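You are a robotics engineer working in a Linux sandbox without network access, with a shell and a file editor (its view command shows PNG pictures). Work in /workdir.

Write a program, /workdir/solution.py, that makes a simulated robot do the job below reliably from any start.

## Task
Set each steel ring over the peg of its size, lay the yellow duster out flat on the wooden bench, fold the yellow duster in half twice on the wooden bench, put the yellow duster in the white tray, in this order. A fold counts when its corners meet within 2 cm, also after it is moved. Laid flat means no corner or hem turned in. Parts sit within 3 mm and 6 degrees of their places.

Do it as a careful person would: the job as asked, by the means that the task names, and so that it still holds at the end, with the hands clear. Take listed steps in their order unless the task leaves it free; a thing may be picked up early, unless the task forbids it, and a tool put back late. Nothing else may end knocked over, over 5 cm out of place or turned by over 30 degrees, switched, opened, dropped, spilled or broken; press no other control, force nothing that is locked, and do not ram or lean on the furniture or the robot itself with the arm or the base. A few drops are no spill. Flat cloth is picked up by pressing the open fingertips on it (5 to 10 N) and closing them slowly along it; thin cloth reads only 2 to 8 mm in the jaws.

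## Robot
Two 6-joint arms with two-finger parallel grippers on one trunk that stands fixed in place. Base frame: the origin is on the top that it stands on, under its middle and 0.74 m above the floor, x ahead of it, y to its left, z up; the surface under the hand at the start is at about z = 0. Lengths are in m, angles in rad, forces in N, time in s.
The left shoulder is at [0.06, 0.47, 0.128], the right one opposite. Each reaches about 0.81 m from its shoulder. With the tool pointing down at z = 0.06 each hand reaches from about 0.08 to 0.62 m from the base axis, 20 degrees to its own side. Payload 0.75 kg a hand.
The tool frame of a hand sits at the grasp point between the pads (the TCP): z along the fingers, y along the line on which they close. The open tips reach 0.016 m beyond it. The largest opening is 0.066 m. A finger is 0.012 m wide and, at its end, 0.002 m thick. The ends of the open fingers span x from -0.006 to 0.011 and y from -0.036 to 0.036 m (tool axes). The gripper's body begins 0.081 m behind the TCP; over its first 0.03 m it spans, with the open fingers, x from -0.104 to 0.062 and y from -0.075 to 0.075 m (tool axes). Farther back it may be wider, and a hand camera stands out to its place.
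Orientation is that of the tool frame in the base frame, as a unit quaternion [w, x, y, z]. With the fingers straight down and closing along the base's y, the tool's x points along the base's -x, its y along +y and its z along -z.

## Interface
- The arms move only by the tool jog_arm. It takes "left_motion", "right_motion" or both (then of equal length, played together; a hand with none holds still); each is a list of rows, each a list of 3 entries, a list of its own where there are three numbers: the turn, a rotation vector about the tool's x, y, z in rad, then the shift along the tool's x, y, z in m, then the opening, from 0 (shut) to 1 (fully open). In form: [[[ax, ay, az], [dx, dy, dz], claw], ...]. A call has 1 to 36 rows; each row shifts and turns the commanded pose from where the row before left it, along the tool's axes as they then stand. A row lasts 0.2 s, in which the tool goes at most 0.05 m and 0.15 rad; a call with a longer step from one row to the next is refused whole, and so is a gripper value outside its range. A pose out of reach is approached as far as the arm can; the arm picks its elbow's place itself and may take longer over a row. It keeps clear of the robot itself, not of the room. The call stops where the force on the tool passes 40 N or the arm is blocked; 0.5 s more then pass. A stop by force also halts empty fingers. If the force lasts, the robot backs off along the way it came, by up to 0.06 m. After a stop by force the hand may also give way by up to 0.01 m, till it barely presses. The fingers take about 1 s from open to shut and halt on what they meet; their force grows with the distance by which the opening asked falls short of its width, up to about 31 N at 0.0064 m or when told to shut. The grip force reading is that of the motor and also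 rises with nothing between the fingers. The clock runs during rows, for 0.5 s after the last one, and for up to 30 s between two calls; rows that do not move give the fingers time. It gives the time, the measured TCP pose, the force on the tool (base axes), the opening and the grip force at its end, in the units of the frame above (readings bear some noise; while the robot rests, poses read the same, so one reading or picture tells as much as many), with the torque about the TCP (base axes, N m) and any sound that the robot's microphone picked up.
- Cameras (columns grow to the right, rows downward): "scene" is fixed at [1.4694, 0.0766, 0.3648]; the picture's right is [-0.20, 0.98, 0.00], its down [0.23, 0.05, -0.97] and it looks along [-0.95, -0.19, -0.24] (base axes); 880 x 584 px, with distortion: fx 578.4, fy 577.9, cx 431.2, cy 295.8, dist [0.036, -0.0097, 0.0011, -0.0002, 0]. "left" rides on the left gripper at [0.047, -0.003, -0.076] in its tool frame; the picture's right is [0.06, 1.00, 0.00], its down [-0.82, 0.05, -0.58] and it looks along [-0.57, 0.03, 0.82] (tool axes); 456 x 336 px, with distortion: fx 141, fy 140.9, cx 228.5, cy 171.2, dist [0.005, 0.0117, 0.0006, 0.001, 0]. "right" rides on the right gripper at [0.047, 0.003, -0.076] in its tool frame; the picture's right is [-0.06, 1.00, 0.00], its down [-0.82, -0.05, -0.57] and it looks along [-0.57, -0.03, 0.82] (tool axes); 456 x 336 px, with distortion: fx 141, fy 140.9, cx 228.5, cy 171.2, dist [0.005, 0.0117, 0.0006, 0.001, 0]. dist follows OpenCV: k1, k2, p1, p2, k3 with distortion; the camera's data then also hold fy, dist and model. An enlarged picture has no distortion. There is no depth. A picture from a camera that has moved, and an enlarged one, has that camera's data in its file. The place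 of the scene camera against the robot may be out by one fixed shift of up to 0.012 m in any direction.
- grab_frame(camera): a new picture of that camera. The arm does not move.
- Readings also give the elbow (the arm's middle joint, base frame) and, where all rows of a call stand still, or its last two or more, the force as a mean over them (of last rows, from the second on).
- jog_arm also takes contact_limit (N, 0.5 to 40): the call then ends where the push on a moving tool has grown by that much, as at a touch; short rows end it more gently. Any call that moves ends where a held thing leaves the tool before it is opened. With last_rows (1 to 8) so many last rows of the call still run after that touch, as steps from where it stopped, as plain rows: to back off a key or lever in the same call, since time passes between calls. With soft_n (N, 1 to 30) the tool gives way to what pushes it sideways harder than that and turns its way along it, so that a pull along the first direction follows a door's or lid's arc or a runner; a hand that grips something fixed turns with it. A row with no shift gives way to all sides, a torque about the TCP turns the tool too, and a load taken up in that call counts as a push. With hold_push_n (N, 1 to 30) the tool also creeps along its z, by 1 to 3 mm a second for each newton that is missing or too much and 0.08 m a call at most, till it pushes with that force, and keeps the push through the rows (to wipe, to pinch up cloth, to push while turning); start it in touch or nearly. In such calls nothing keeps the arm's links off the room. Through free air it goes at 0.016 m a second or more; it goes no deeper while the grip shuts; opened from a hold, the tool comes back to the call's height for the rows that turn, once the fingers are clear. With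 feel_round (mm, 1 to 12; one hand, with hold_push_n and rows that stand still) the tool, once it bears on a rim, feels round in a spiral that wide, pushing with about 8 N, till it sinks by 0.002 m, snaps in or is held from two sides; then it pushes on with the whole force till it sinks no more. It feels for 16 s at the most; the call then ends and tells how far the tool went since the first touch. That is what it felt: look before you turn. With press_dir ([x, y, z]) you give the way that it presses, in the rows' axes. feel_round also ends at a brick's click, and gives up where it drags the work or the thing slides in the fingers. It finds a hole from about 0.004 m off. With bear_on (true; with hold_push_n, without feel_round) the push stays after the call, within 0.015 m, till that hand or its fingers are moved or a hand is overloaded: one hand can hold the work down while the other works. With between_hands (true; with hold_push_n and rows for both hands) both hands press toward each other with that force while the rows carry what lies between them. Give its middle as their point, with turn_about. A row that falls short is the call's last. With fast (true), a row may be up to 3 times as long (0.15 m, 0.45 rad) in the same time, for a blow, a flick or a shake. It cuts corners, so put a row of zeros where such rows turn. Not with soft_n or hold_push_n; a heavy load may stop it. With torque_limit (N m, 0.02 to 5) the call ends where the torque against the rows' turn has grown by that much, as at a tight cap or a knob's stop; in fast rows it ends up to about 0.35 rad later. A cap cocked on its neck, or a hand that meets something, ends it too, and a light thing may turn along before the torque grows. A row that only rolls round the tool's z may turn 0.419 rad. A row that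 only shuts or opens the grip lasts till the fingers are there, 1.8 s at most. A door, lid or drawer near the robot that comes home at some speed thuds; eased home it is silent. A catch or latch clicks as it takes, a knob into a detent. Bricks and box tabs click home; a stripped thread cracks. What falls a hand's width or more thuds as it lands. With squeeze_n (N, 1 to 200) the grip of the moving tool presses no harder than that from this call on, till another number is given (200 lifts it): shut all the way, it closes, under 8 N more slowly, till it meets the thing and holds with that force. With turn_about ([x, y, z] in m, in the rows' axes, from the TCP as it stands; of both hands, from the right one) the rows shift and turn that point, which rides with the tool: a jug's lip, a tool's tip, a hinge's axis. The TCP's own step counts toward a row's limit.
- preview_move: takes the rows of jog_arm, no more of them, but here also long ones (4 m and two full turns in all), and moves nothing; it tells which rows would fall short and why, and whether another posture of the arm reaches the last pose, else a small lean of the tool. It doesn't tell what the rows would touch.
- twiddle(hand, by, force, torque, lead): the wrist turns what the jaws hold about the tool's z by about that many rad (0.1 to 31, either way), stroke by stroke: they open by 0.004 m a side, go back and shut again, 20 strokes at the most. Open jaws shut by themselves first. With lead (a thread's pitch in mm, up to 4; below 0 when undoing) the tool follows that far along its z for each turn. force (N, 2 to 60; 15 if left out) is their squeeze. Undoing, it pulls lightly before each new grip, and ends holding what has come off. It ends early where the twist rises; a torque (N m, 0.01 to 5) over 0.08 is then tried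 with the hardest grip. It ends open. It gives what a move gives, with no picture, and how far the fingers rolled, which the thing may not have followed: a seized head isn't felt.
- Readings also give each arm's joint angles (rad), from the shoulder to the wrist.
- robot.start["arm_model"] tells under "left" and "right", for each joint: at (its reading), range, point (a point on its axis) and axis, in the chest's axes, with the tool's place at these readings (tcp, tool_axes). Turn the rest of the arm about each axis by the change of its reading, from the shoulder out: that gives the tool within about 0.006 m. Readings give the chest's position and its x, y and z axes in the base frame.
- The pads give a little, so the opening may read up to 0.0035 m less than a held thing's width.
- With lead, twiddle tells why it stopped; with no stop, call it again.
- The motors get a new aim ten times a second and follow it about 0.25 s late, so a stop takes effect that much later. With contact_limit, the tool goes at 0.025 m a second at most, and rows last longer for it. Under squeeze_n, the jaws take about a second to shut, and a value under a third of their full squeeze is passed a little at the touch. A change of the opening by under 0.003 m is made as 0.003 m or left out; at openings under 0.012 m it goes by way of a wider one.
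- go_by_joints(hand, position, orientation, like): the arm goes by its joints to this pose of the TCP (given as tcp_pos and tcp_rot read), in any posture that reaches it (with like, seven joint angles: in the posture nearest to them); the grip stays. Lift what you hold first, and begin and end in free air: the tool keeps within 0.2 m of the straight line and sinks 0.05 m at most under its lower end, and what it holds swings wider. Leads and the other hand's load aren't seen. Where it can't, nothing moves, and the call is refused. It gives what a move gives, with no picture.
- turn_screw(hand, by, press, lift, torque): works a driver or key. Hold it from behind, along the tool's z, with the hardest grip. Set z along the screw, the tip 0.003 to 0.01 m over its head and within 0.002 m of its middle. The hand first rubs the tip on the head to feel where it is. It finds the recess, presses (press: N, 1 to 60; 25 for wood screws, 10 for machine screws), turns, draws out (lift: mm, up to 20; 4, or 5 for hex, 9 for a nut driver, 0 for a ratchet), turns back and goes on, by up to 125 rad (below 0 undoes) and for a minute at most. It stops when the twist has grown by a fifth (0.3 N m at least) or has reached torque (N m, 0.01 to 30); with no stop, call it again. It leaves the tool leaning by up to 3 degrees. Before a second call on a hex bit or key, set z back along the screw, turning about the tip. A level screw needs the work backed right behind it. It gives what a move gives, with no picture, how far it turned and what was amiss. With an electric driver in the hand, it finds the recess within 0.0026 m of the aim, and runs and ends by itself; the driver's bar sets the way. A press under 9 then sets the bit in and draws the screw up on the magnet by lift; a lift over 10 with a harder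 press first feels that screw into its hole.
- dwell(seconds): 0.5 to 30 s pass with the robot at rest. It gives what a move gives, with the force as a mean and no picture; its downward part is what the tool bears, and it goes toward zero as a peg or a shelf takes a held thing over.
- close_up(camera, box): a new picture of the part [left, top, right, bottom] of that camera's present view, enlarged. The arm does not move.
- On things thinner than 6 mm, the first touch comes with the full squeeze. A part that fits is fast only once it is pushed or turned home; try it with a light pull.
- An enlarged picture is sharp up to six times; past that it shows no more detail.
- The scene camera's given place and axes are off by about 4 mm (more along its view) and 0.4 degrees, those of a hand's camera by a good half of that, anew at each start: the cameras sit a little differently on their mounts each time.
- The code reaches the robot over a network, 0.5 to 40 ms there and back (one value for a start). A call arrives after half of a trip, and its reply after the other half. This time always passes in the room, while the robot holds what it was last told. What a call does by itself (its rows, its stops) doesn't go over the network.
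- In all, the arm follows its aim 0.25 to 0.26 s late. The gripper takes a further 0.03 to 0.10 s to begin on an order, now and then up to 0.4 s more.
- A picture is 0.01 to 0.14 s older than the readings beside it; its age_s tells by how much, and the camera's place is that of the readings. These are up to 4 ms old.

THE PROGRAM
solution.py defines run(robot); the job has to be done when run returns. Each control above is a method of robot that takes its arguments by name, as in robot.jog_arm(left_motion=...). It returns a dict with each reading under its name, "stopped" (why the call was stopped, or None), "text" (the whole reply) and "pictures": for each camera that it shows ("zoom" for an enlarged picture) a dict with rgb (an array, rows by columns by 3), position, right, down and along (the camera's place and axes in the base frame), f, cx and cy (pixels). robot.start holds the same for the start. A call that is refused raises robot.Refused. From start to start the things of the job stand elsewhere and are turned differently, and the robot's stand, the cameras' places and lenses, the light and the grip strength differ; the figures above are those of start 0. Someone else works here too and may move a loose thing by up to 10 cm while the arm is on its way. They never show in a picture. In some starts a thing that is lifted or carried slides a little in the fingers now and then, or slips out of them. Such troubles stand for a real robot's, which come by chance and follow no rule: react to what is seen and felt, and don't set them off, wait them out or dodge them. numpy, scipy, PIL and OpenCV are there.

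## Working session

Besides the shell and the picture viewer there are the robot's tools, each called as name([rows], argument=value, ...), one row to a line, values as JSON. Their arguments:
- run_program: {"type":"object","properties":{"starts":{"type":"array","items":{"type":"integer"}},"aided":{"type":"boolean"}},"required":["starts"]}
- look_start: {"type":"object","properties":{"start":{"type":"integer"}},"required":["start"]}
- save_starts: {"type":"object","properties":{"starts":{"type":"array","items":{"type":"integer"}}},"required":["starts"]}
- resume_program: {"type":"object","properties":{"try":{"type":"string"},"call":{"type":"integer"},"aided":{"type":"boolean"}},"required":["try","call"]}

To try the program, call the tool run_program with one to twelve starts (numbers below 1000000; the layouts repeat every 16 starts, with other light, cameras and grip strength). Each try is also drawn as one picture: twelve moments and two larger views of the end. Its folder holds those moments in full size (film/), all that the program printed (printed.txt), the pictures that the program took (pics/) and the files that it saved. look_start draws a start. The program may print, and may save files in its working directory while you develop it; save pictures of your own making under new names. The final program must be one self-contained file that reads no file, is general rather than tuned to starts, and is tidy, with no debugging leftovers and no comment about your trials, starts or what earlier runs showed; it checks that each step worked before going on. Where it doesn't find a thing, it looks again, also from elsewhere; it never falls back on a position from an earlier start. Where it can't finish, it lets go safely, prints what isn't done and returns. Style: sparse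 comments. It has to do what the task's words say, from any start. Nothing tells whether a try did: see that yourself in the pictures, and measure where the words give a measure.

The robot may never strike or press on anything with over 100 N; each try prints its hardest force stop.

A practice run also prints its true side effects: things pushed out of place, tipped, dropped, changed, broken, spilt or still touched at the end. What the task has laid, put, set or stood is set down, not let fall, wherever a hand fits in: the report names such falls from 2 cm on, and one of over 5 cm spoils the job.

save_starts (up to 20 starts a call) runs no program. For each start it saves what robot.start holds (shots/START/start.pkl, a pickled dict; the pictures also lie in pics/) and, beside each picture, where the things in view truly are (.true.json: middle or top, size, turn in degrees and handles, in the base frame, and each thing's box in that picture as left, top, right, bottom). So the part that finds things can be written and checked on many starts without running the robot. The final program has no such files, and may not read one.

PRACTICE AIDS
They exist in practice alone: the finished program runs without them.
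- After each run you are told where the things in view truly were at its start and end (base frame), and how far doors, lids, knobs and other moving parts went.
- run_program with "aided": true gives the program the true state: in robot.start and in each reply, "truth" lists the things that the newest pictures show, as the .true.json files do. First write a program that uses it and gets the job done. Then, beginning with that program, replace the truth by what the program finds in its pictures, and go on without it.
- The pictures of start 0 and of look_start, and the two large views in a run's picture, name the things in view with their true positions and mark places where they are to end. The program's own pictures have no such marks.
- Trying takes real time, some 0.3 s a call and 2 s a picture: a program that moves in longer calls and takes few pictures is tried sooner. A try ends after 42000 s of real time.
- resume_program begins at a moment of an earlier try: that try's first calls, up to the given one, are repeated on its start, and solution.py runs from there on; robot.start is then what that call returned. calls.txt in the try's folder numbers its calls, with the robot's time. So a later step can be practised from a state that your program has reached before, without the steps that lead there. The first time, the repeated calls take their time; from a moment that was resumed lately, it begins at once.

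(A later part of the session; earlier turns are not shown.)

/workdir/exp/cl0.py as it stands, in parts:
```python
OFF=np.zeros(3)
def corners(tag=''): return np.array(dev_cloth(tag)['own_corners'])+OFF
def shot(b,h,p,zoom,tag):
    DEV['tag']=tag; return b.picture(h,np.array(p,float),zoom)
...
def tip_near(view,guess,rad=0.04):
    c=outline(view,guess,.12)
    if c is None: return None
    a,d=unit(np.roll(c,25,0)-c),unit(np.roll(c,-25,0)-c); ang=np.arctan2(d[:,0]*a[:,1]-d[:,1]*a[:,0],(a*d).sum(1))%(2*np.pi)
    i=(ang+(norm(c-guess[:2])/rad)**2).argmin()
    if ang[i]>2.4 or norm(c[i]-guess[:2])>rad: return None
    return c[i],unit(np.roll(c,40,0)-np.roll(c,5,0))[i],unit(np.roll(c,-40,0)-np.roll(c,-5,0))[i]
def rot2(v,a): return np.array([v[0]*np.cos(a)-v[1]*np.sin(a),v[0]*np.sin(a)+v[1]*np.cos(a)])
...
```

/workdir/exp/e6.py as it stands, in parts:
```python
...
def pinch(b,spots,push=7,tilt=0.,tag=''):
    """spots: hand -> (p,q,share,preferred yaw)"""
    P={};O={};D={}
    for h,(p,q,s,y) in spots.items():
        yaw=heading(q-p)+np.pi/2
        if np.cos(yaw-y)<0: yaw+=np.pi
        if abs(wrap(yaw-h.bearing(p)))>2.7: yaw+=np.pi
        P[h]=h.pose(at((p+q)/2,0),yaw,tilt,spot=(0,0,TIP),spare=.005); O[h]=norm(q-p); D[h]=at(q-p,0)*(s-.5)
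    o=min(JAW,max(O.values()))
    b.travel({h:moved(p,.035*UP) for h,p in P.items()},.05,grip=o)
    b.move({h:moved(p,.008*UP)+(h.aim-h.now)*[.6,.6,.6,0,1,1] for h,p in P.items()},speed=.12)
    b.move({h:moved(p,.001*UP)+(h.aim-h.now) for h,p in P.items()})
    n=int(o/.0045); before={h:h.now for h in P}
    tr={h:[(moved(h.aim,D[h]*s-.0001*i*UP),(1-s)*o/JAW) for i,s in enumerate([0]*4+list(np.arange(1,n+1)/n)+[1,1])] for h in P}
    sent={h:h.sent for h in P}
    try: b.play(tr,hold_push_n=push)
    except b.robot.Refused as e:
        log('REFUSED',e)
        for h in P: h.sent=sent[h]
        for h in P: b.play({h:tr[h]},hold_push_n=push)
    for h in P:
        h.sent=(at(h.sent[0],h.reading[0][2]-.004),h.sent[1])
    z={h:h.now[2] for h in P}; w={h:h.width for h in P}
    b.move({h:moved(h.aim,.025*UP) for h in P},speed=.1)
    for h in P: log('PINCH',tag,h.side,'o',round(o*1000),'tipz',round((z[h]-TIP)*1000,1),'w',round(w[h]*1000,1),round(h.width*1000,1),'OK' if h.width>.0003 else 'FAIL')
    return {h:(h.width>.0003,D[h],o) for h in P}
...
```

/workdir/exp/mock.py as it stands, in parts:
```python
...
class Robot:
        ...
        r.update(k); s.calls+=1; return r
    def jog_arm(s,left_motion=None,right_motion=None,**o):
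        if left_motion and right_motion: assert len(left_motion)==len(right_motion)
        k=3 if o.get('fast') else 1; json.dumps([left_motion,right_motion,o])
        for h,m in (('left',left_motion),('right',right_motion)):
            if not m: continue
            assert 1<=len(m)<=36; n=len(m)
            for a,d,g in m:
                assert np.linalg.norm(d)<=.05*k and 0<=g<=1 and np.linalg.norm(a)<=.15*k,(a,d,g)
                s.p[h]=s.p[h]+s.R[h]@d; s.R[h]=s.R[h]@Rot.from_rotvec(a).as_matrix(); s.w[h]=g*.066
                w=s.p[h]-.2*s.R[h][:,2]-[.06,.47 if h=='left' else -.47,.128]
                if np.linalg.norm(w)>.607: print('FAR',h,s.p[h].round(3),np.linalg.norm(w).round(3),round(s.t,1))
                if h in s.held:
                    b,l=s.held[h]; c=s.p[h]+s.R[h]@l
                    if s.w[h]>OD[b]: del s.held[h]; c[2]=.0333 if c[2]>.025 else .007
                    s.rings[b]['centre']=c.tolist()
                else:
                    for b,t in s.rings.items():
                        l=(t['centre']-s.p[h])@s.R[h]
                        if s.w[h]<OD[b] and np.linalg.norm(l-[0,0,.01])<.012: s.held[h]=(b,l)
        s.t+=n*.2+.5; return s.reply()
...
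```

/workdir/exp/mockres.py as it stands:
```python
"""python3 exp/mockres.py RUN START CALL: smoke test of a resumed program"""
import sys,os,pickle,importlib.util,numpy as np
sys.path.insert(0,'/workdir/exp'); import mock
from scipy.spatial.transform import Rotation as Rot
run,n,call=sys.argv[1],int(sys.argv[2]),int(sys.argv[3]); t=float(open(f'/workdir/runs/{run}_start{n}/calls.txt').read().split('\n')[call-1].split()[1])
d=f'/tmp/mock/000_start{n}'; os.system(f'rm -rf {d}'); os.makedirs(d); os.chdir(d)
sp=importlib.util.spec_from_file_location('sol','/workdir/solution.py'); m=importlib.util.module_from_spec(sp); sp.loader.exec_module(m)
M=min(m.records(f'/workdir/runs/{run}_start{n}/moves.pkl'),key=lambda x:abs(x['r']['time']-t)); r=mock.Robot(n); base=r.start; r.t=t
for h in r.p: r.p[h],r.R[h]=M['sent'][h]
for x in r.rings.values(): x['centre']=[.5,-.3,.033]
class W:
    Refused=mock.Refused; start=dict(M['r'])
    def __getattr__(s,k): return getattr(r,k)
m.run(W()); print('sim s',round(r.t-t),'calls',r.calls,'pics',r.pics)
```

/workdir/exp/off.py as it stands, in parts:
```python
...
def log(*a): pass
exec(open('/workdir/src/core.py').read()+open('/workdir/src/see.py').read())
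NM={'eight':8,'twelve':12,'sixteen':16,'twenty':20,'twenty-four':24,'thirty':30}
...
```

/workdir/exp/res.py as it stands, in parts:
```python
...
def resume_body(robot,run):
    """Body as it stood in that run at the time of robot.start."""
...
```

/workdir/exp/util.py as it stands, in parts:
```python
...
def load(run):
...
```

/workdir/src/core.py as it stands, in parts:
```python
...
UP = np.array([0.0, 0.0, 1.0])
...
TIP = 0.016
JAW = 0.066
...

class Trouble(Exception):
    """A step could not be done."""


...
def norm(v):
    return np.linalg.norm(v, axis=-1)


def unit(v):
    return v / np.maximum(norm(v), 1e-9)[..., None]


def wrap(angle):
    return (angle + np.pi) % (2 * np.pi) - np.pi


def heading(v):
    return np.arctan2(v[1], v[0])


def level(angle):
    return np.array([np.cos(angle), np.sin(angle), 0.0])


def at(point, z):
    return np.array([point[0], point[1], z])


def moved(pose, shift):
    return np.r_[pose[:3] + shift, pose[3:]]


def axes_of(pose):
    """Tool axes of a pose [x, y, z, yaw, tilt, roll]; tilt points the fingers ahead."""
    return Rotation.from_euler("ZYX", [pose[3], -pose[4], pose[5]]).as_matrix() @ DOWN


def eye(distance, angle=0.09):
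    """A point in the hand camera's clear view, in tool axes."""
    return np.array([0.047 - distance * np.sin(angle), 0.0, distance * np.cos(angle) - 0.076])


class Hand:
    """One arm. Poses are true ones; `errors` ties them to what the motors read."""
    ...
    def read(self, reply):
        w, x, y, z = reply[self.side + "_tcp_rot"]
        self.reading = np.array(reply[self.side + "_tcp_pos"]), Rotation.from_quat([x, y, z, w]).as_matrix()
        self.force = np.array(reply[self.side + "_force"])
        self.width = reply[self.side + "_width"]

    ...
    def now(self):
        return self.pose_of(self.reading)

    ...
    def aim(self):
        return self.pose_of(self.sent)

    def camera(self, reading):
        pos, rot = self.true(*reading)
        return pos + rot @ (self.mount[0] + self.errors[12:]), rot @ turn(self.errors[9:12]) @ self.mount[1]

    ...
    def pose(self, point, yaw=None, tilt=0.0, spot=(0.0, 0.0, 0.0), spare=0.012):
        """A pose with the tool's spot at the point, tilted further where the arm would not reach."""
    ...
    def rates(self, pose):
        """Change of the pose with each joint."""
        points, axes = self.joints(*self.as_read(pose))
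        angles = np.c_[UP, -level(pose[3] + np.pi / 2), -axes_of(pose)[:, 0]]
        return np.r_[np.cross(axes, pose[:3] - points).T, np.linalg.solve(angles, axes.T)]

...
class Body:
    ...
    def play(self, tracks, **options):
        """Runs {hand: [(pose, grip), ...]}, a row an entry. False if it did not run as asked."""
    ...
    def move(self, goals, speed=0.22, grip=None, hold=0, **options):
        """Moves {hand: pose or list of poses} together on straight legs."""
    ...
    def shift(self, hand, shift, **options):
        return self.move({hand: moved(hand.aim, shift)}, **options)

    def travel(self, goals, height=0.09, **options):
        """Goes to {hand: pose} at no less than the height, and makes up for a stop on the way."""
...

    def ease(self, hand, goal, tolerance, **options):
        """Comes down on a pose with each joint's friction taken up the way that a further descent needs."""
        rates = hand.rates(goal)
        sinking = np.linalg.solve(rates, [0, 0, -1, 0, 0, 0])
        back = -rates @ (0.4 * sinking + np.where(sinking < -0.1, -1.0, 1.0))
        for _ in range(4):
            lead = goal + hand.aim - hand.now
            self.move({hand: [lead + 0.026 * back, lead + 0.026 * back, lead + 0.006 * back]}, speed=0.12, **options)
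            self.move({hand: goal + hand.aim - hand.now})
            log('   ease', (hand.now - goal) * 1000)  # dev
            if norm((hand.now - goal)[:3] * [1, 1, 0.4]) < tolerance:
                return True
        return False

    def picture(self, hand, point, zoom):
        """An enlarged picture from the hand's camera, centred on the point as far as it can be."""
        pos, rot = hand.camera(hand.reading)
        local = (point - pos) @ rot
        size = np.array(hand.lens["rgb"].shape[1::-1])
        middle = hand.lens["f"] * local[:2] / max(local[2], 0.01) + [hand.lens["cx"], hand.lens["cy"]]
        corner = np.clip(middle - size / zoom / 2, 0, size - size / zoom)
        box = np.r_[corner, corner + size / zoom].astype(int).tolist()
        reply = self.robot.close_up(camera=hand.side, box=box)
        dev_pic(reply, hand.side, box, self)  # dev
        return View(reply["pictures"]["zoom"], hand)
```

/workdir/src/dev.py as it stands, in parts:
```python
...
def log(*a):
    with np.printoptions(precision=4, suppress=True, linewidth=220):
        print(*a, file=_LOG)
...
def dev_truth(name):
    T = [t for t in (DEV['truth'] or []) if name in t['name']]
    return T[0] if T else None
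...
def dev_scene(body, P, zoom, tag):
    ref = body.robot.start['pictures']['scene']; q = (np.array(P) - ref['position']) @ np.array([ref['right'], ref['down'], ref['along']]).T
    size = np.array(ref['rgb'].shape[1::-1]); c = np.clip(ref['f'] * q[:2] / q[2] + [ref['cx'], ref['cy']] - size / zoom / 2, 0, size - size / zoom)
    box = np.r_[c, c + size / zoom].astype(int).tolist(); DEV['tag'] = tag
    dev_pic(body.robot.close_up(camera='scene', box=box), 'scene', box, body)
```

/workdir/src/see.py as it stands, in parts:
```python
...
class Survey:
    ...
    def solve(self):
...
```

View /tmp/a.png

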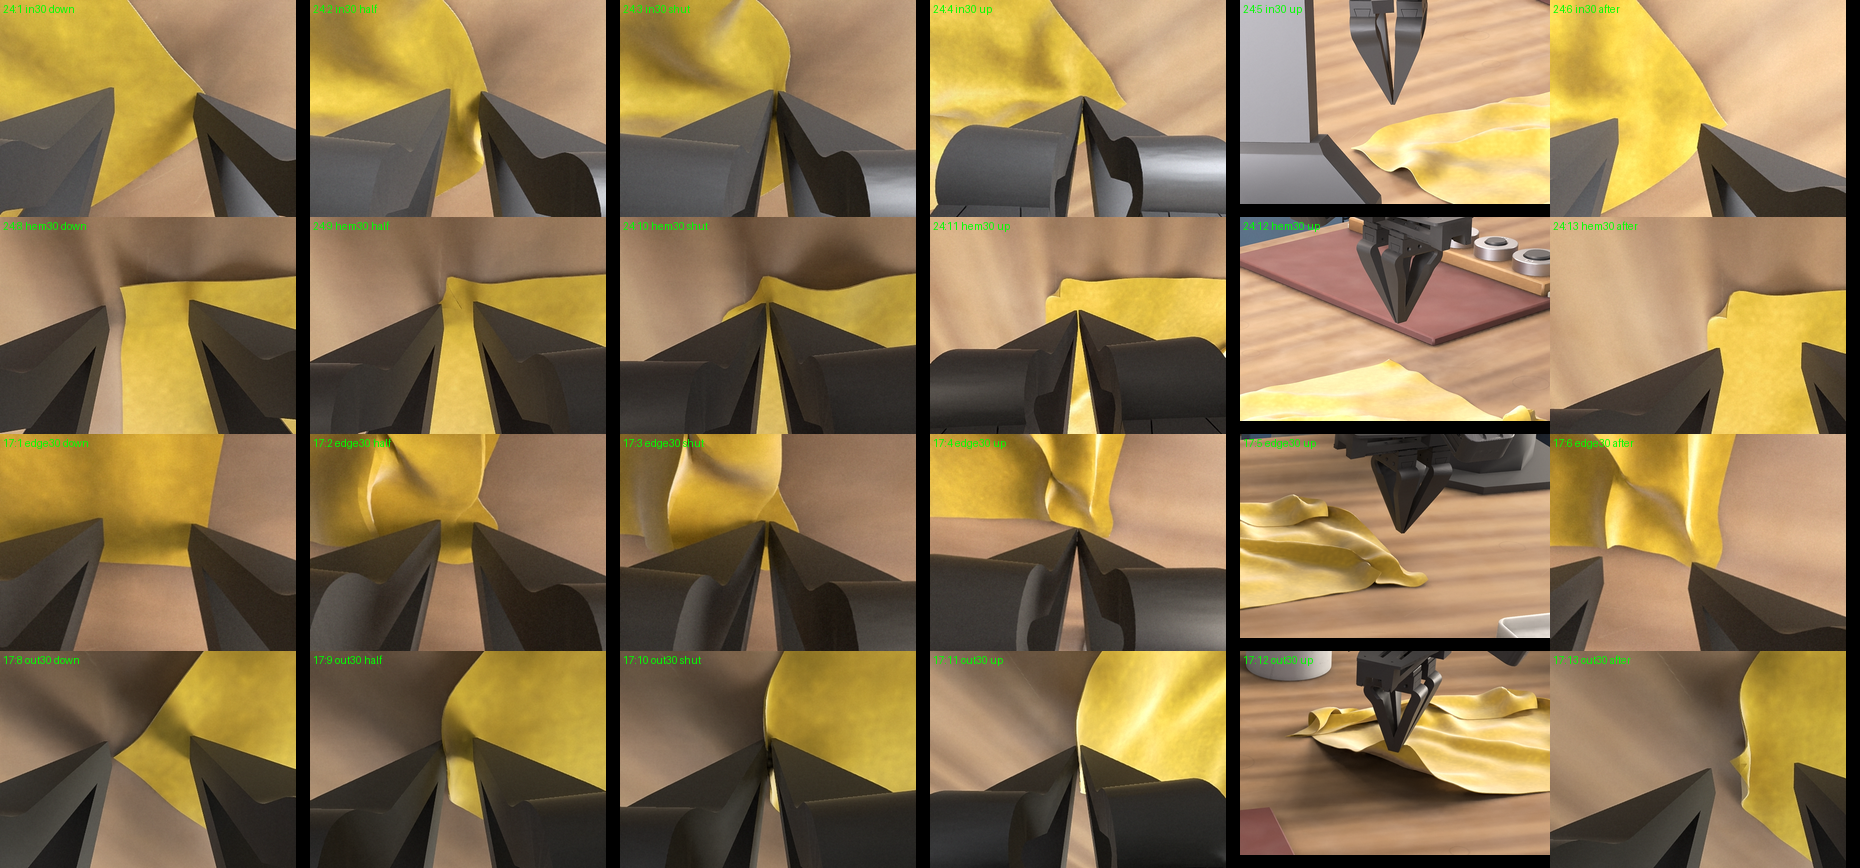

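```bash
cd /workdir
cat > /tmp/fr.py <<'E'
import pickle,glob,numpy as np,os
os.chdir('/tmp'); exec(open('/workdir/src/core.py').read())
def records(path):
    out=[]
    with open(path,'rb') as f:
        while True:
            try: out.append(pickle.load(f))
            except Exception: return out
st=pickle.load(open('/workdir/shots/17/start.pkl','rb'))
np.set_printoptions(precision=0,suppress=True,linewidth=200)
for s in (16,17,19,20,22,24,28):
    M=records(f'/workdir/runs/010_start{s}/moves.pkl'); h=Hand('right',st); D=[]; last=None
    for m in M:
        if m['r']['stopped'] or (m['options'] or {}).get('hold_push_n'): break
        h.read(m['r']); h.sent=m['sent']['right']; q=np.array(m['r']['right_joint angles'])
        if m['rows'] and 'right_motion' in m['rows'] and abs(h.force).max()<16:
            e=np.linalg.solve(h.rates(h.now),h.now-h.aim); D.append(np.r_[e*1000,norm(h.now[:2]-h.shoulder[:2])])
    D=np.array(D); print(s,len(D),'p5',np.percentile(D[:,:6],4,axis=0),'p50',np.median(D[:,:6],0),'p95',np.percentile(D[:,:6],96,axis=0))
    if s==24:
        import matplotlib; matplotlib.use('Agg'); import matplotlib.pyplot as p
        f,a=p.subplots(1,6,figsize=(15,3))
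        for j in range(6): a[j].plot(D[:,6],D[:,j],'.')
        p.tight_layout(); p.savefig('/tmp/a.png',dpi=80)
E
python3 /tmp/fr.py 2>&1 | tail -9
```

```text
19 157 p5 [ -7.  -3. -27. -30.  -7. -10.] p50 [ -2.   8.  -2. -20.   3.  -0.] p95 [  8.  44.  19. -12.  19.  18.]
20 221 p5 [ -7.  -8. -31. -31. -13. -10.] p50 [ -3.  12.   0. -17.   4.  -2.] p95 [  7.  44.  34. -11.  20.  20.]
22 138 p5 [ -9. -12. -48.  -9. -11. -17.] p50 [-4.  0. -7. 12.  1. -4.] p95 [ 4. 38. 19. 18. 25. 14.]
24 239 p5 [ -9.  -6. -19. -28. -15.  -9.] p50 [ -5.   7.   3. -20.  -0.   1.] p95 [  4.  39.  40. -13.  15.  14.]
Traceback (most recent call last):
  File "/tmp/fr.py", line 20, in <module>
    import matplotlib; matplotlib.use('Agg'); import matplotlib.pyplot as p
    ^^^^^^^^^^^^^^^^^
ModuleNotFoundError: No module named 'matplotlib'
```

```bash
cd /workdir && python3 - <<'E'
s=open('src/core.py').read()
a=s.index('    def ease('); b=s.index('    def picture(')
s=s[:a]+'''    def ease(self, goals, tolerance, **options):
        """Comes down on {hand: pose} with each joint's friction taken up the way that a further descent needs."""
        leads, backs = {}, {}
        for hand, goal in goals.items():
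            rates = hand.rates(goal)
            sinking = np.linalg.solve(rates, [0, 0, -1, 0, 0, 0])
            ways = np.where(sinking < -0.1, -1.0, 1.0)
            leads[hand] = rates @ (ways * PLAY - SAG)
            backs[hand] = -rates @ (2.4 * ways * PLAY + 0.006 * sinking)
        for _ in range(3):
            self.move({hand: [goal + leads[hand] + share * backs[hand] for share in (1.2, 0.25)]
                       for hand, goal in goals.items()}, speed=0.14, **options)
            self.move({hand: goal + hand.aim - hand.now for hand, goal in goals.items()}, speed=0.05)
            leads = {hand: hand.aim - hand.now for hand in goals}
            for hand, goal in goals.items(): log('   ease', (hand.now - goal) * 1000)  # dev
            if all(norm((hand.now - goal)[:3] * [1, 1, 0.3]) < tolerance for hand, goal in goals.items()):
                return True
        return False

'''+s[b:]
s=s.replace('''

class Trouble(''','''# How far each joint rests from its command: by its load, and to either side by its friction.
SAG = np.array([0.0, 0.018, 0.003, 0.0, 0.004, 0.002])
PLAY = np.array([0.007, 0.022, 0.025, 0.02, 0.014, 0.013])


class Trouble(''',1)
open('src/core.py','w').write(s)
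E
cat > exp/cl1.py <<'E'

def tips(h): n=h.now; return n[:3]+TIP*axes_of(n)[:,2]
def grip_pose(h,p,u,z,yaw0,tilt=0.,roll=0.):
    """tips' middle at p, closing along u; roll lowers the finger on the -u side"""
    yaw=heading(u)+np.pi/2
    if np.cos(yaw-yaw0)<0: yaw+=np.pi
    P=h.pose(at(p,z),yaw,tilt,spot=(0,0,TIP),spare=.005); P[5]=roll*np.sign(level(yaw+np.pi/2)[:2]@u[:2]); P[:3]=at(p,z)-TIP*axes_of(P)[:,2]
    return P
def look(b,C,yaw0,tag):
    """C: hand -> (guess, inward)"""
    b.travel({h:h.pose(at(k[:2]+u*.015,0),grip_pose(h,k,u,0,yaw0[h])[3],spot=eye(.19,.2)) for h,(k,u) in C.items()},grip=JAW,hold=1); out={}
    for h,(k,u) in C.items():
        r=tip_near(shot(b,h,at(k[:2]+u*.015,0),2.4,tag),k); log('TIP',tag,k,u,r); out[h]=(r[0],unit(r[1]+r[2])) if r else (k[:2],u)
    return out
def pinch(b,C,yaw0,o=.03,gap=.004,roll=0.,push=8.,share=1.,tag='',tilt=0.):
    P={h:grip_pose(h,k[:2]+u*(o/2-gap),u,0,yaw0[h],tilt,roll) for h,(k,u) in C.items()}
    b.ease({h:moved(p,.009*UP) for h,p in P.items()},.002,grip=o)
    b.move({h:moved(h.aim,(p[2]+.0005-h.now[2])*UP) for h,p in P.items()},speed=.04)
    for _ in range(4):
        soft={h:moved(h.aim,-(push+1-max(2.,h.force[2]))/2500*UP) for h in P if h.force[2]<push-1.5}
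        if not soft: break
        b.move(soft)
    info={h:f'z {(h.now[2]-P[h][2])*1000:.1f} F {h.force[2]} roll {(h.now[5]-P[h][5])*1000:.0f}' for h in P}
    n=int(o/.006)+1
    b.play({h:[(moved(h.aim,at(C[h][1],0)*o*(share-.5)*s),(1-s)*o/JAW) for s in list(np.arange(1,n+1)/n)+[1,1]] for h in P})
    w={h:h.width for h in P}
    b.move({h:moved(h.aim,.045*UP) for h in P},speed=.1)
    for h in P: log('PINCH',tag,h.side,info[h],'w',round(w[h]*1000,1),round(h.width*1000,1)); shot(b,h,tips(h),3,tag+' up')
    return {h:h.width>.0009 for h in P}
def lay_tips(b,C,z=.004,wipe=.032,reach=.016,opening=.012):
    """C: hand -> (where the tip is to lie, inward)"""
    P={h:grip_pose(h,k[:2]+u*reach,u,z,h.aim[3]) for h,(k,u) in C.items()}
    b.move({h:moved(p,.012*UP) for h,p in P.items()},speed=.12)
    b.move({h:p+(h.aim-h.now)*[1,1,1,0,0,0] for h,p in P.items()},speed=.08)
    for h in P: log('LAY',h.side,(h.now-P[h])*1000,h.force)
    b.play({h:[(moved(h.aim,-at(C[h][1],0)*d+up*UP),opening/JAW) for d,up in [(opening/2,0),(opening/2,0)]+[(opening/2+wipe*s,0) for s in (.25,.5,.75,1)]+[(opening/2+wipe,.025),(opening/2+wipe,.05)]] for h in P})
def far_corners(b):
    K=corners(); i=np.argsort(K[:,0])[2:]; c=K.mean(0)
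    return {h:(k,unit((c-k)[:2])) for h,k in ((b.left,K[i[K[i,1].argmax()]]),(b.right,K[i[K[i,1].argmin()]]))}
def relay(b,C,yc,W=.262,XN=.16,shake=False,tag='relay',tilt=.5,v=.14):
    L,R=b.hands
    def two(x,z,a,t,w=W): return {h:h.pose(np.array([x,yc+h.sign*w/2,z]),-h.sign*a,t,spot=(0,0,TIP),spare=.005) for h in b.hands}
    def go(*legs,**k): b.move({h:[l[h] for l in legs] for h in b.hands},**k)
    go(two(.35,.15,1.2,tilt*.7),two(.36,.31,np.pi/2,tilt),hold=1); dev_scene(b,[.38,yc,.17],2,tag+' hang'); corners(tag+' hang')
    if shake:
        b.play({h:[(moved(h.aim,[dx,0,dz]),0) for dx,dz in ((-.08,0),(-.08,0),(0,0),(0,0),(-.08,0),(-.08,0),(0,0),(0,0),(0,0))] for h in b.hands},fast=True); corners('shaken')
    go(two(.45,.3,np.pi/2,tilt),two(.43,.255,np.pi/2,tilt),two(.35,.19,1.7,tilt),two(XN+.09,.07,2.1,tilt/2),two(XN+.035,.03,2.3,0),speed=v)
    log('HOLDS',L.width,R.width); dev_scene(b,[.25,yc,0],3,tag+' held')
    lay_tips(b,{h:(np.array([XN,yc+h.sign*(W/2+.0113)]),unit(np.array([1.,-h.sign]))) for h in b.hands})
def overview(b,tag,c):
    L,R=b.hands; b.travel({L:L.pose(at(c,0),-np.pi/2,.3,spot=eye(.44,.15)),R:R.pose(np.array([.27,-.3,.22]))},grip=JAW)
    shot(b,L,at(c,0),1.8,tag); return corners(tag)
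E
cat > exp/r2.py <<'E'
def run(robot):
    b=resume_body(robot,'010'); L,R=b.hands; Y={L:-.8,R:.8}
    for i,V in enumerate([dict(roll=.05),dict(roll=.05,share=0.),dict(o=.024,roll=.05,share=.5),dict(o=.036,roll=.03)]):
        C=look(b,far_corners(b),Y,f'look{i}'); k0=corners(); ok=pinch(b,C,Y,tag=f'p{i}',**V)
        if i==3 and all(ok.values()): break
        lay_tips(b,C); shot(b,L,tips(L),1.5,'x'); log('MOVED',((corners()-k0)*1000).round().tolist())
    else: return
    relay(b,C,.075); overview(b,'flat',[.3,.075])
E
cat src/core.py src/dev.py src/see.py exp/cl0.py exp/res.py exp/cl1.py exp/r2.py > solution.py; python3 exp/mockres.py 010 24 363
```

```text
sim s 68 calls 77 pics 22
```

resume_program(try="runs/010_start24", call=363, aided=true)

```text
start 24: the program ran to its end; ended at 508 s after 76 calls; force stops 0; side effects: none; picture: runs/014_start24/film.png
truly, at the start (base frame, m): eight millimetre setting ring middle [0.689, -0.174, 0.017], turned 73.0 degrees; twelve millimetre setting ring middle [0.619, -0.003, 0.007], turned -25.0 degrees; sixteen millimetre setting ring middle [0.577, -0.184, 0.017], turned 68.0 degrees; twenty millimetre setting ring middle [0.438, -0.135, 0.017], turned -77.0 degrees; twenty-four millimetre setting ring middle [0.337, -0.156, 0.007], turned 20.0 degrees; thirty millimetre setting ring middle [0.396, -0.036, 0.007], turned -158.0 degrees; yellow duster middle [0.453, 0.097, 0.018], its own corners [[0.439, 0.032, 0.001], [0.391, 0.107, 0.001], [0.389, 0.165, 0.001], [0.525, 0.105, 0.001]], 24% lying open; wooden bench top [0.335, -0.05, 0.0], turned 90.0 degrees; white tray top [0.601, 0.357, 0.003], turned 94.0 degrees; blue t-shirt middle [0.338, -0.522, 0.044], its own corners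 (two of the hem, then the upper outer ends) [[0.33, -0.428, 0.003], [0.356, -0.532, 0.002], [0.209, -0.441, 0.012], [0.397, -0.453, 0.001]], the middle of its top edge [0.306, -0.632, 0.005], 12% lying open; duster tray middle [0.601, 0.357, 0.011], turned 94.0 degrees; beige kit board middle [0.395, 0.17, -0.189], turned 90.0 degrees
truly, at the end (base frame, m): eight millimetre setting ring middle [0.664, -0.302, 0.033], turned 64.0 degrees; twelve millimetre setting ring middle [0.623, -0.302, 0.033], turned -45.0 degrees; sixteen millimetre setting ring middle [0.578, -0.303, 0.033], turned 64.0 degrees; twenty millimetre setting ring middle [0.527, -0.303, 0.033], turned -105.0 degrees; twenty-four millimetre setting ring middle [0.472, -0.305, 0.033], turned 16.0 degrees; thirty millimetre setting ring middle [0.411, -0.306, 0.033], turned -163.0 degrees; yellow duster middle [0.27, 0.038, 0.002], its own corners [[0.364, -0.111, 0.005], [0.122, -0.101, 0.001], [0.134, 0.192, 0.006], [0.371, 0.181, 0.001]], 89% lying open; wooden bench top [0.335, -0.05, 0.0], turned 90.0 degrees; white tray top [0.601, 0.357, 0.003], turned 94.0 degrees; blue t-shirt middle [0.338, -0.522, 0.044], its own corners (two of the hem, then the upper outer ends) [[0.33, -0.428, 0.003], [0.356, -0.532, 0.002], [0.209, -0.441, 0.012], [0.397, -0.453, 0.001]], the middle of its top edge [0.306, -0.632, 0.005], 12% lying open; ring stand middle [0.53, -0.304, 0.027], turned 91.0 degrees; red kit board middle [0.527, -0.223, 0.008], turned 91.0 degrees
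```

```bash
cd /workdir; d=$(ls -d runs/*_start24 | tail -1); echo $d; grep -hE "^(PINCH|MOVED|LAY|HOLDS|DUSTER [a-z]|   ease)" $d/log.txt | sed -E 's/ +/ /g; s/(\.[0-9])[0-9]{3}/\1/g' | cut -c1-170; python3 exp/util.py 6 310 '(look| up|hang|held|flat)' $d
```

```text
runs/014_start24
 ease [-0.3 0.0 -0.7 2.6 2.8 -4.3]
 ease [ -1.0 -2.3 -5.1 -5.3 -11.0 -0.5]
 ease [-0.9 0.0 0.9 0.3 -0.8 0.8]
 ease [-1.3 0.5 1.723 5.4 2.4 1.7]
PINCH p0 left z 0.7 F 11.9 roll -1 w 2.0 1.6
PINCH p0 right z 2.9 F 9.4 roll 0 w 1.6 1.6
LAY left [-2.0 -1.0 0.6 -1.328 -7.1 -2.4] [ 0.8 -0.2 2. ]
LAY right [ 0.4 -0.9 -0.61 3.0 -14.702 -3.5] [-1.1 -2.1 4.2]
MOVED [[22.0, -20.0, 0.0], [14.0, -20.0, 9.0], [16.0, -24.0, 5.0], [17.0, -16.0, 0.0]]
 ease [-2.3 1.1 -2.2 2.1 -8.4 -3.5]
 ease [-1.4 0.3 0.0 -4.8 -3.5 7.6]
 ease [ 1.1 -1.5 0.6 -0.9 -0.2 -2.1]
 ease [-0.573 0.1 -0.4 2.2 -0.6 -1.9]
PINCH p1 left z 0.9 F 7.0 roll -2 w 3.2 2.8
PINCH p1 right z 3.0 F 7.6 roll -3 w 1.6 1.6
LAY left [ -2.7 -4.1 -0.9 -12.6 -2.6 -8.2] [ 0.2 -3.4 2.7]
LAY right [-2.5 0.9 -0.8 5.2 -7.4 7.6] [0.2 2.5 5.8]
MOVED [[25.0, -16.0, 3.0], [18.0, -24.0, 6.0], [37.0, -27.0, 0.0], [33.0, -13.0, 0.0]]
 ease [-2.1 0.4 -0.979 0.4 -0.2 -6.2]
 ease [-3.5 -0.9 -2.6 -4.5 -9.7 4.8]
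 ease [ 0.2 -0.5 -0.6 0.7 -1.7 2.1]
 ease [ 0.3 -0.747 -0.4 0.5 1.8 0.7]
PINCH p2 left z 0.5 F 6.7 roll 2 w 0.0 0.0
PINCH p2 right z 2.8 F 9.2 roll 2 w 2.4 1.6
LAY left [ -0.705 0.1 0.1 0.918 -12.805 -6.5] [0.8 0. 3.1]
LAY right [ -1.5 -1.1 -0.5 -3.0 -17.701 -1.5] [-0.7 -1. 4.6]
MOVED [[10.0, -8.0, 1.0], [6.0, -7.0, 3.0], [17.0, -12.0, -3.0], [16.0, -8.0, 0.0]]
 ease [ -3.4 2.4 -4.2 -4.9 -16.853 -1.2]
 ease [-0.4 -2.1 3.6 -6.1 -1.2 4.7]
 ease [-0.0 -0.7 -0.4 -4.506 -0.6 2.0]
 ease [-1.3 1.9 -0.7 2.7 -2.6 1.0]
 ease [-0.3 -0.2 0.4 -0.1 6.202 -3.7]
 ease [ 0.832 -0.2 0.9 2.8 0.6 -2.1]
PINCH p3 left z 0.4 F 10.0 roll 2 w 1.2 1.6
PINCH p3 right z 2.5 F 8.2 roll 1 w 2.8 1.6
DUSTER relay hang open 0.1 top 0.329 own [[0.332, -0.088, 0.041], [0.35, -0.078, 0.329], [0.354, 0.206, 0.316], [0.327, 0.193, 0.037]] sides [0.289 0.284 0.281 0.281] dia
HOLDS 0.0 0.0
LAY left [ -2.8 -4.4 1.1 -10.0 9.9 17.11 ] [-0.3 -9.8 3.3]
LAY right [ -1.836 2.1 1.5 -3.9 9.507 -15.2] [ 1. 10.1 2.5]
DUSTER flat open 0.89 top 0.013 own [[0.364, -0.111, 0.005], [0.122, -0.101, 0.001], [0.134, 0.192, 0.006], [0.371, 0.181, 0.001]] sides [0.242 0.293 0.237 0.292] diag [0
```

View /tmp/a.png

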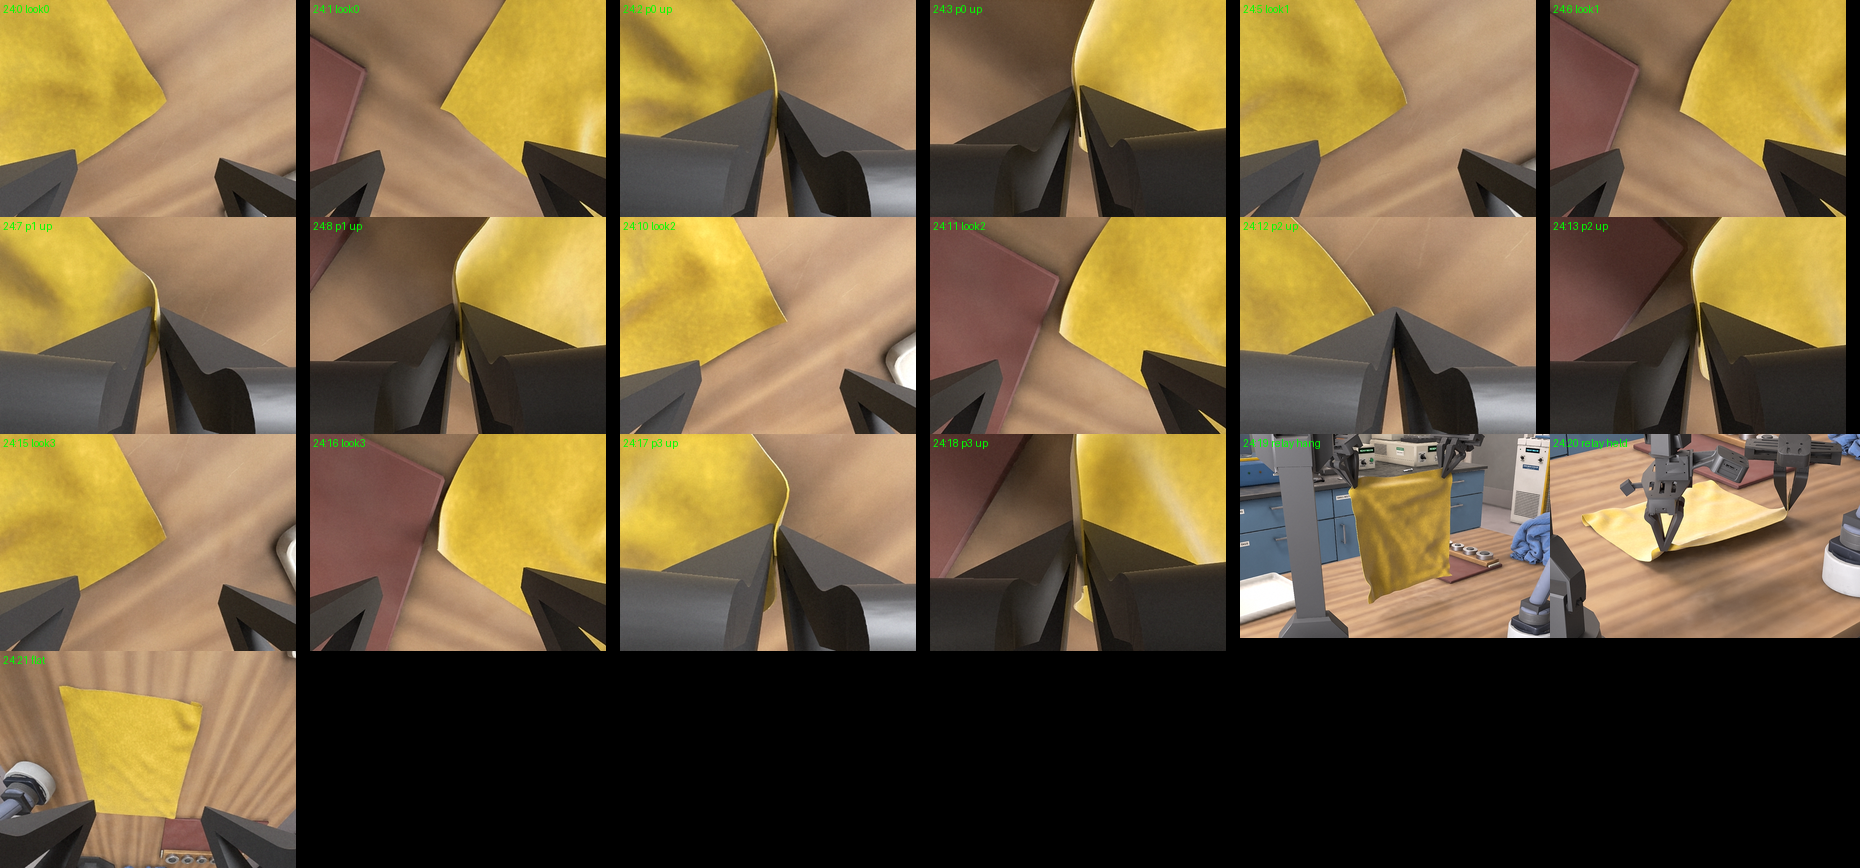

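```bash
cd /workdir
cat > exp/cl1.py <<'E'

FLOOR={}
def tips(h): n=h.now; return n[:3]+TIP*axes_of(n)[:,2]
def tip_pose(h,p,yaw,tilt=0.,roll=0.):
    """the fingertips' lowest edge at p"""
    P=h.pose(np.asarray(p,float),yaw,tilt,spot=(0,0,TIP),spare=.005); P[5]=roll
    P[:3]=p-axes_of(P)@[.005*np.clip(P[4]/.2,-1,1),0,TIP]
    return P
def across(u,yaw0):
    yaw=heading(u)+np.pi/2
    return yaw0+wrap(yaw+np.pi*(np.cos(yaw-yaw0)<0)-yaw0)
def look(b,C,yaw0,tag):
    """C: hand -> (guess, inward)"""
    b.travel({h:h.pose(at(k[:2]+u*.015,0),across(u,yaw0[h]),spot=eye(.19,.2)) for h,(k,u) in C.items()},grip=JAW,hold=1); out={}
    for h,(k,u) in C.items():
        r=tip_near(shot(b,h,at(k[:2]+u*.015,0),2.4,tag),k); log('TIP',tag,k,u,r); out[h]=(r[0],unit(r[1]+r[2])) if r else (k[:2],u)
    return out
def pinch(b,C,yaw0,o=.033,gap=.004,roll=.04,push=8.,share=1.,tag='',tilt={},layers=1):
    P={}
    for h,(k,u) in C.items():
        yaw=across(u,yaw0[h]); P[h]=tip_pose(h,at(k[:2]+u*(o/2-gap),0),yaw,tilt.get(h,0.),(roll+(layers-1)*.0016/o)*np.sign(level(yaw+np.pi/2)[:2]@u))
    b.ease({h:moved(p,(.008+.003*layers)*UP) for h,p in P.items()},.003,grip=o)
    b.move({h:moved(h.aim,(p[2]+.001*layers+FLOOR.get(h,.001)-h.now[2])*UP) for h,p in P.items()},speed=.04)
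    for _ in range(5):
        soft={h:moved(h.aim,-(push+1-max(2.,h.force[2]))/2500*UP) for h in P if h.force[2]<push-1.5}
        if not soft: break
        b.move(soft)
    info={h:f'z {(h.now[2]-P[h][2])*1000:.1f} F {h.force[2]} roll {(h.now[5]-P[h][5])*1000:.0f}' for h in P}
    for h in P:
        if layers==1: FLOOR[h]=h.now[2]-P[h][2]-.0008
    n=int(o/.006)+1
    b.play({h:[(moved(h.aim,at(C[h][1],0)*o*(share-.5)*s),(1-s)*o/JAW) for s in list(np.arange(1,n+1)/n)+[1,1]] for h in P})
    w={h:h.width for h in P}
    b.move({h:[moved(h.aim,.014*UP),moved(h.aim,.04*UP+at(C[h][1],0)*.008)] for h in P},speed=.1)
    for h in P: log('PINCH',tag,h.side,info[h],'w',round(w[h]*1000,1),round(h.width*1000,1)); shot(b,h,tips(h),3,tag+' up')
    return {h:h.width>.0009 for h in P}
def lay_tips(b,C,z=.005,wipe=.03,reach=.016,opening=.012,tag='lay'):
    """C: hand -> (where the tip is to lie, inward)"""
    P={h:tip_pose(h,at(k[:2]+u*reach,z+FLOOR.get(h,0)),h.aim[3],h.aim[4]) for h,(k,u) in C.items()}
    b.move({h:moved(p,.012*UP) for h,p in P.items()},speed=.12)
    b.move({h:p+(h.aim-h.now)*[1,1,1,0,0,0] for h,p in P.items()},speed=.08)
    for h in P: log('LAY',h.side,(h.now-P[h])*1000,h.force)
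    dev_scene(b,np.mean([tips(h) for h in P],0),3,tag+' down'); corners(tag+' down')
    b.play({h:[(moved(h.aim,-at(C[h][1],0)*d+up*UP),opening/JAW) for d,up in [(opening/2,0),(opening/2,0)]+[(opening/2+wipe*s,0) for s in (.25,.5,.75,1)]+[(opening/2+wipe,.025),(opening/2+wipe,.05)]] for h in P})
def side_corners(b,axis,order):
    """the two corners furthest along axis; the left hand's is the one furthest along order"""
    K=corners(); i=np.argsort(K[:,:2]@axis)[2:]; c=K.mean(0); i=i[np.argsort(K[i,:2]@order)]
    return {h:(k[:2],unit((c-k)[:2])) for h,k in ((b.left,K[i[1]]),(b.right,K[i[0]]))}
def relay(b,yc,W=.256,XN=.15,tag='relay',v=.18):
    def two(x,z,a,t,w=W): return {h:tip_pose(h,[x,yc+h.sign*w/2,z],-h.sign*a,t) for h in b.hands}
    def go(*legs,**k): b.move({h:[l[h] for l in legs] for h in b.hands},**k)
    go(two(.35,.15,1.0,.3),two(.38,.31,1.2,.6),two(.54,.305,1.2,.9),hold=1); dev_scene(b,[.5,yc,.17],2,tag+' hang'); corners(tag+' hang')
    go(two(.46,.255,1.35,.7),two(.34,.16,1.7,.45),two(XN+.08,.06,2.1,.2),two(XN+.035,.03,2.3,0),speed=v)
    log('HOLDS',b.left.width,b.right.width)
    lay_tips(b,{h:(np.array([XN,yc+h.sign*(W/2+.0113)]),unit(np.array([1.,-h.sign]))) for h in b.hands},tag=tag)
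def carry(b,T,spin,tilts,z,tag,top=.125,reach=.016):
    """folds: T: hand -> (target tip, inward there); spin: hand -> change of yaw; tilts: hand -> (middle, end)"""
    legs={}
    for h,(k,u) in T.items():
        a=h.aim; p=(a[:3]+TIP*axes_of(a)[:,2])[:2]; q=k+u*reach
        legs[h]=[tip_pose(h,at(p+(q-p)*s,hh),a[3]+spin[h]*s,np.interp(s,[0,.5,1],[a[4],*tilts[h]])) for s,hh in ((.12,.55*top),(.3,.88*top),(.5,top),(.7,.8*top),(.92,z+.03))]
    b.move(legs,speed=.15); lay_tips(b,T,z=z,reach=reach,tag=tag)
def overview(b,tag,c,d=.44):
    L,R=b.hands; b.travel({L:L.pose(at(c,0),-np.pi/2,.3,spot=eye(d,.15)),R:R.pose(np.array([.27,-.3,.22]))},grip=JAW)
    v=shot(b,L,at(c,0),1.8,tag); corners(tag); return v
E
cat > exp/r3.py <<'E'
def run(robot):
    b=resume_body(robot,'010'); L,R=b.hands; Y={L:-.8,R:.8}; X_,Y_=np.eye(2); yc=.075
    C=look(b,side_corners(b,X_,Y_),Y,'look'); pinch(b,C,Y,tag='p'); relay(b,yc)
    N=look(b,side_corners(b,-X_,Y_),{L:-2.3,R:2.3},'near'); overview(b,'flat',[.3,yc])
    C=look(b,side_corners(b,X_,Y_),Y,'far'); pinch(b,C,Y,tag='f1')
    carry(b,N,{L:-1.57,R:1.57},{L:(.4,0),R:(.4,0)},.007,'f1')
    v=overview(b,'fold1',[.23,yc],.36); K=corners(); i=np.argsort(K[:,1]); rt,lf=K[i[:2]].mean(0)[:2],K[i[2:]].mean(0)[:2]; ey=unit(lf-rt); ex=rot2(ey,-np.pi/2)
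    def tip(k,u):
        r=tip_near(v,k); log('TIP',k,r); return (r[0] if r else k),unit(u)
    C={L:tip(rt+ex*.143,ey-ex),R:tip(rt,ex+ey)}; T={L:tip(lf+ex*.143,-ex-ey),R:tip(lf,ex-ey)}
    Y={L:.8,R:-.8}; t={L:-.45,R:.45}
    b.travel({h:tip_pose(h,at(k+u*.015,.05),across(u,Y[h]),t[h]) for h,(k,u) in C.items()},.06)
    pinch(b,C,Y,o=.038,gap=.005,tag='f2',tilt=t,layers=2)
    carry(b,T,{L:-1.57,R:1.57},{L:(-.45,-.45),R:(.45,.5)},.012,'f2',reach=.018)
    b.shift(R,[0,-.15,.04]); overview(b,'fold2',lf+(ex-ey)*.07,.3)
    K=corners(); u=unit(ex-ey); C=look(b,{L:(K[(K[:,:2]@u).argmin()],u)},{L:-2.3},'stack'); C={L:(C[L][0],u)}
    pinch(b,C,{L:-2.3},o=.054,gap=.006,tag='tr',layers=4)
    tc=np.array(dev_truth('duster tray')['centre'][:2])+OFF[:2]; p=tips(L)[:2]; yaw=L.aim[3]; w=unit(np.array([-1.,-1.]))
    b.move({L:[tip_pose(L,at(p+u*.05,.13),yaw),tip_pose(L,at(p+u*.1,.23),yaw)]},speed=.15); dev_scene(b,tips(L)-.09*UP,3,'carry'); corners('carry')
    b.move({L:[tip_pose(L,at(tc+w*s,z),-np.pi/4) for s,z in ((.11,.23),(.11,.2),(.04,.14),(-.04,.06),(-.07,.035))]},speed=.16)
    lay_tips(b,{L:(tc-w*.1,w)},z=.016,reach=.025,opening=.02,wipe=.012,tag='tray')
    b.travel({L:L.pose(at(tc,0),None,0,spot=eye(.3))},grip=JAW); shot(b,L,at(tc,0),2,'tray'); corners('tray')
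E
cat src/core.py src/dev.py src/see.py exp/cl0.py exp/res.py exp/cl1.py exp/r3.py > solution.py; python3 exp/mockres.py 010 24 363
```

```text
Traceback (most recent call last):
  File "/workdir/exp/mockres.py", line 14, in <module>
    m.run(W()); print('sim s',round(r.t-t),'calls',r.calls,'pics',r.pics)
    ~~~~~^^^^^
  File "/workdir/solution.py", line 757, in run
    b.travel({h:tip_pose(h,at(k+u*.015,.05),across(u,Y[h]),t[h]) for h,(k,u) in C.items()},.06)
                ~~~~~~~~^^^^^^^^^^^^^^^^^^^^^^^^^^^^^^^^^^^^^^^^
  File "/workdir/solution.py", line 686, in tip_pose
    P=h.pose(np.asarray(p,float),yaw,tilt,spot=(0,0,TIP),spare=.005); P[5]=roll
  File "/workdir/solution.py", line 154, in pose
    raise Trouble(f"the {self.side} hand does not reach {np.round(point, 2)}")
sol.Trouble: the left hand does not reach [ 0.44 -0.05  0.05]
```

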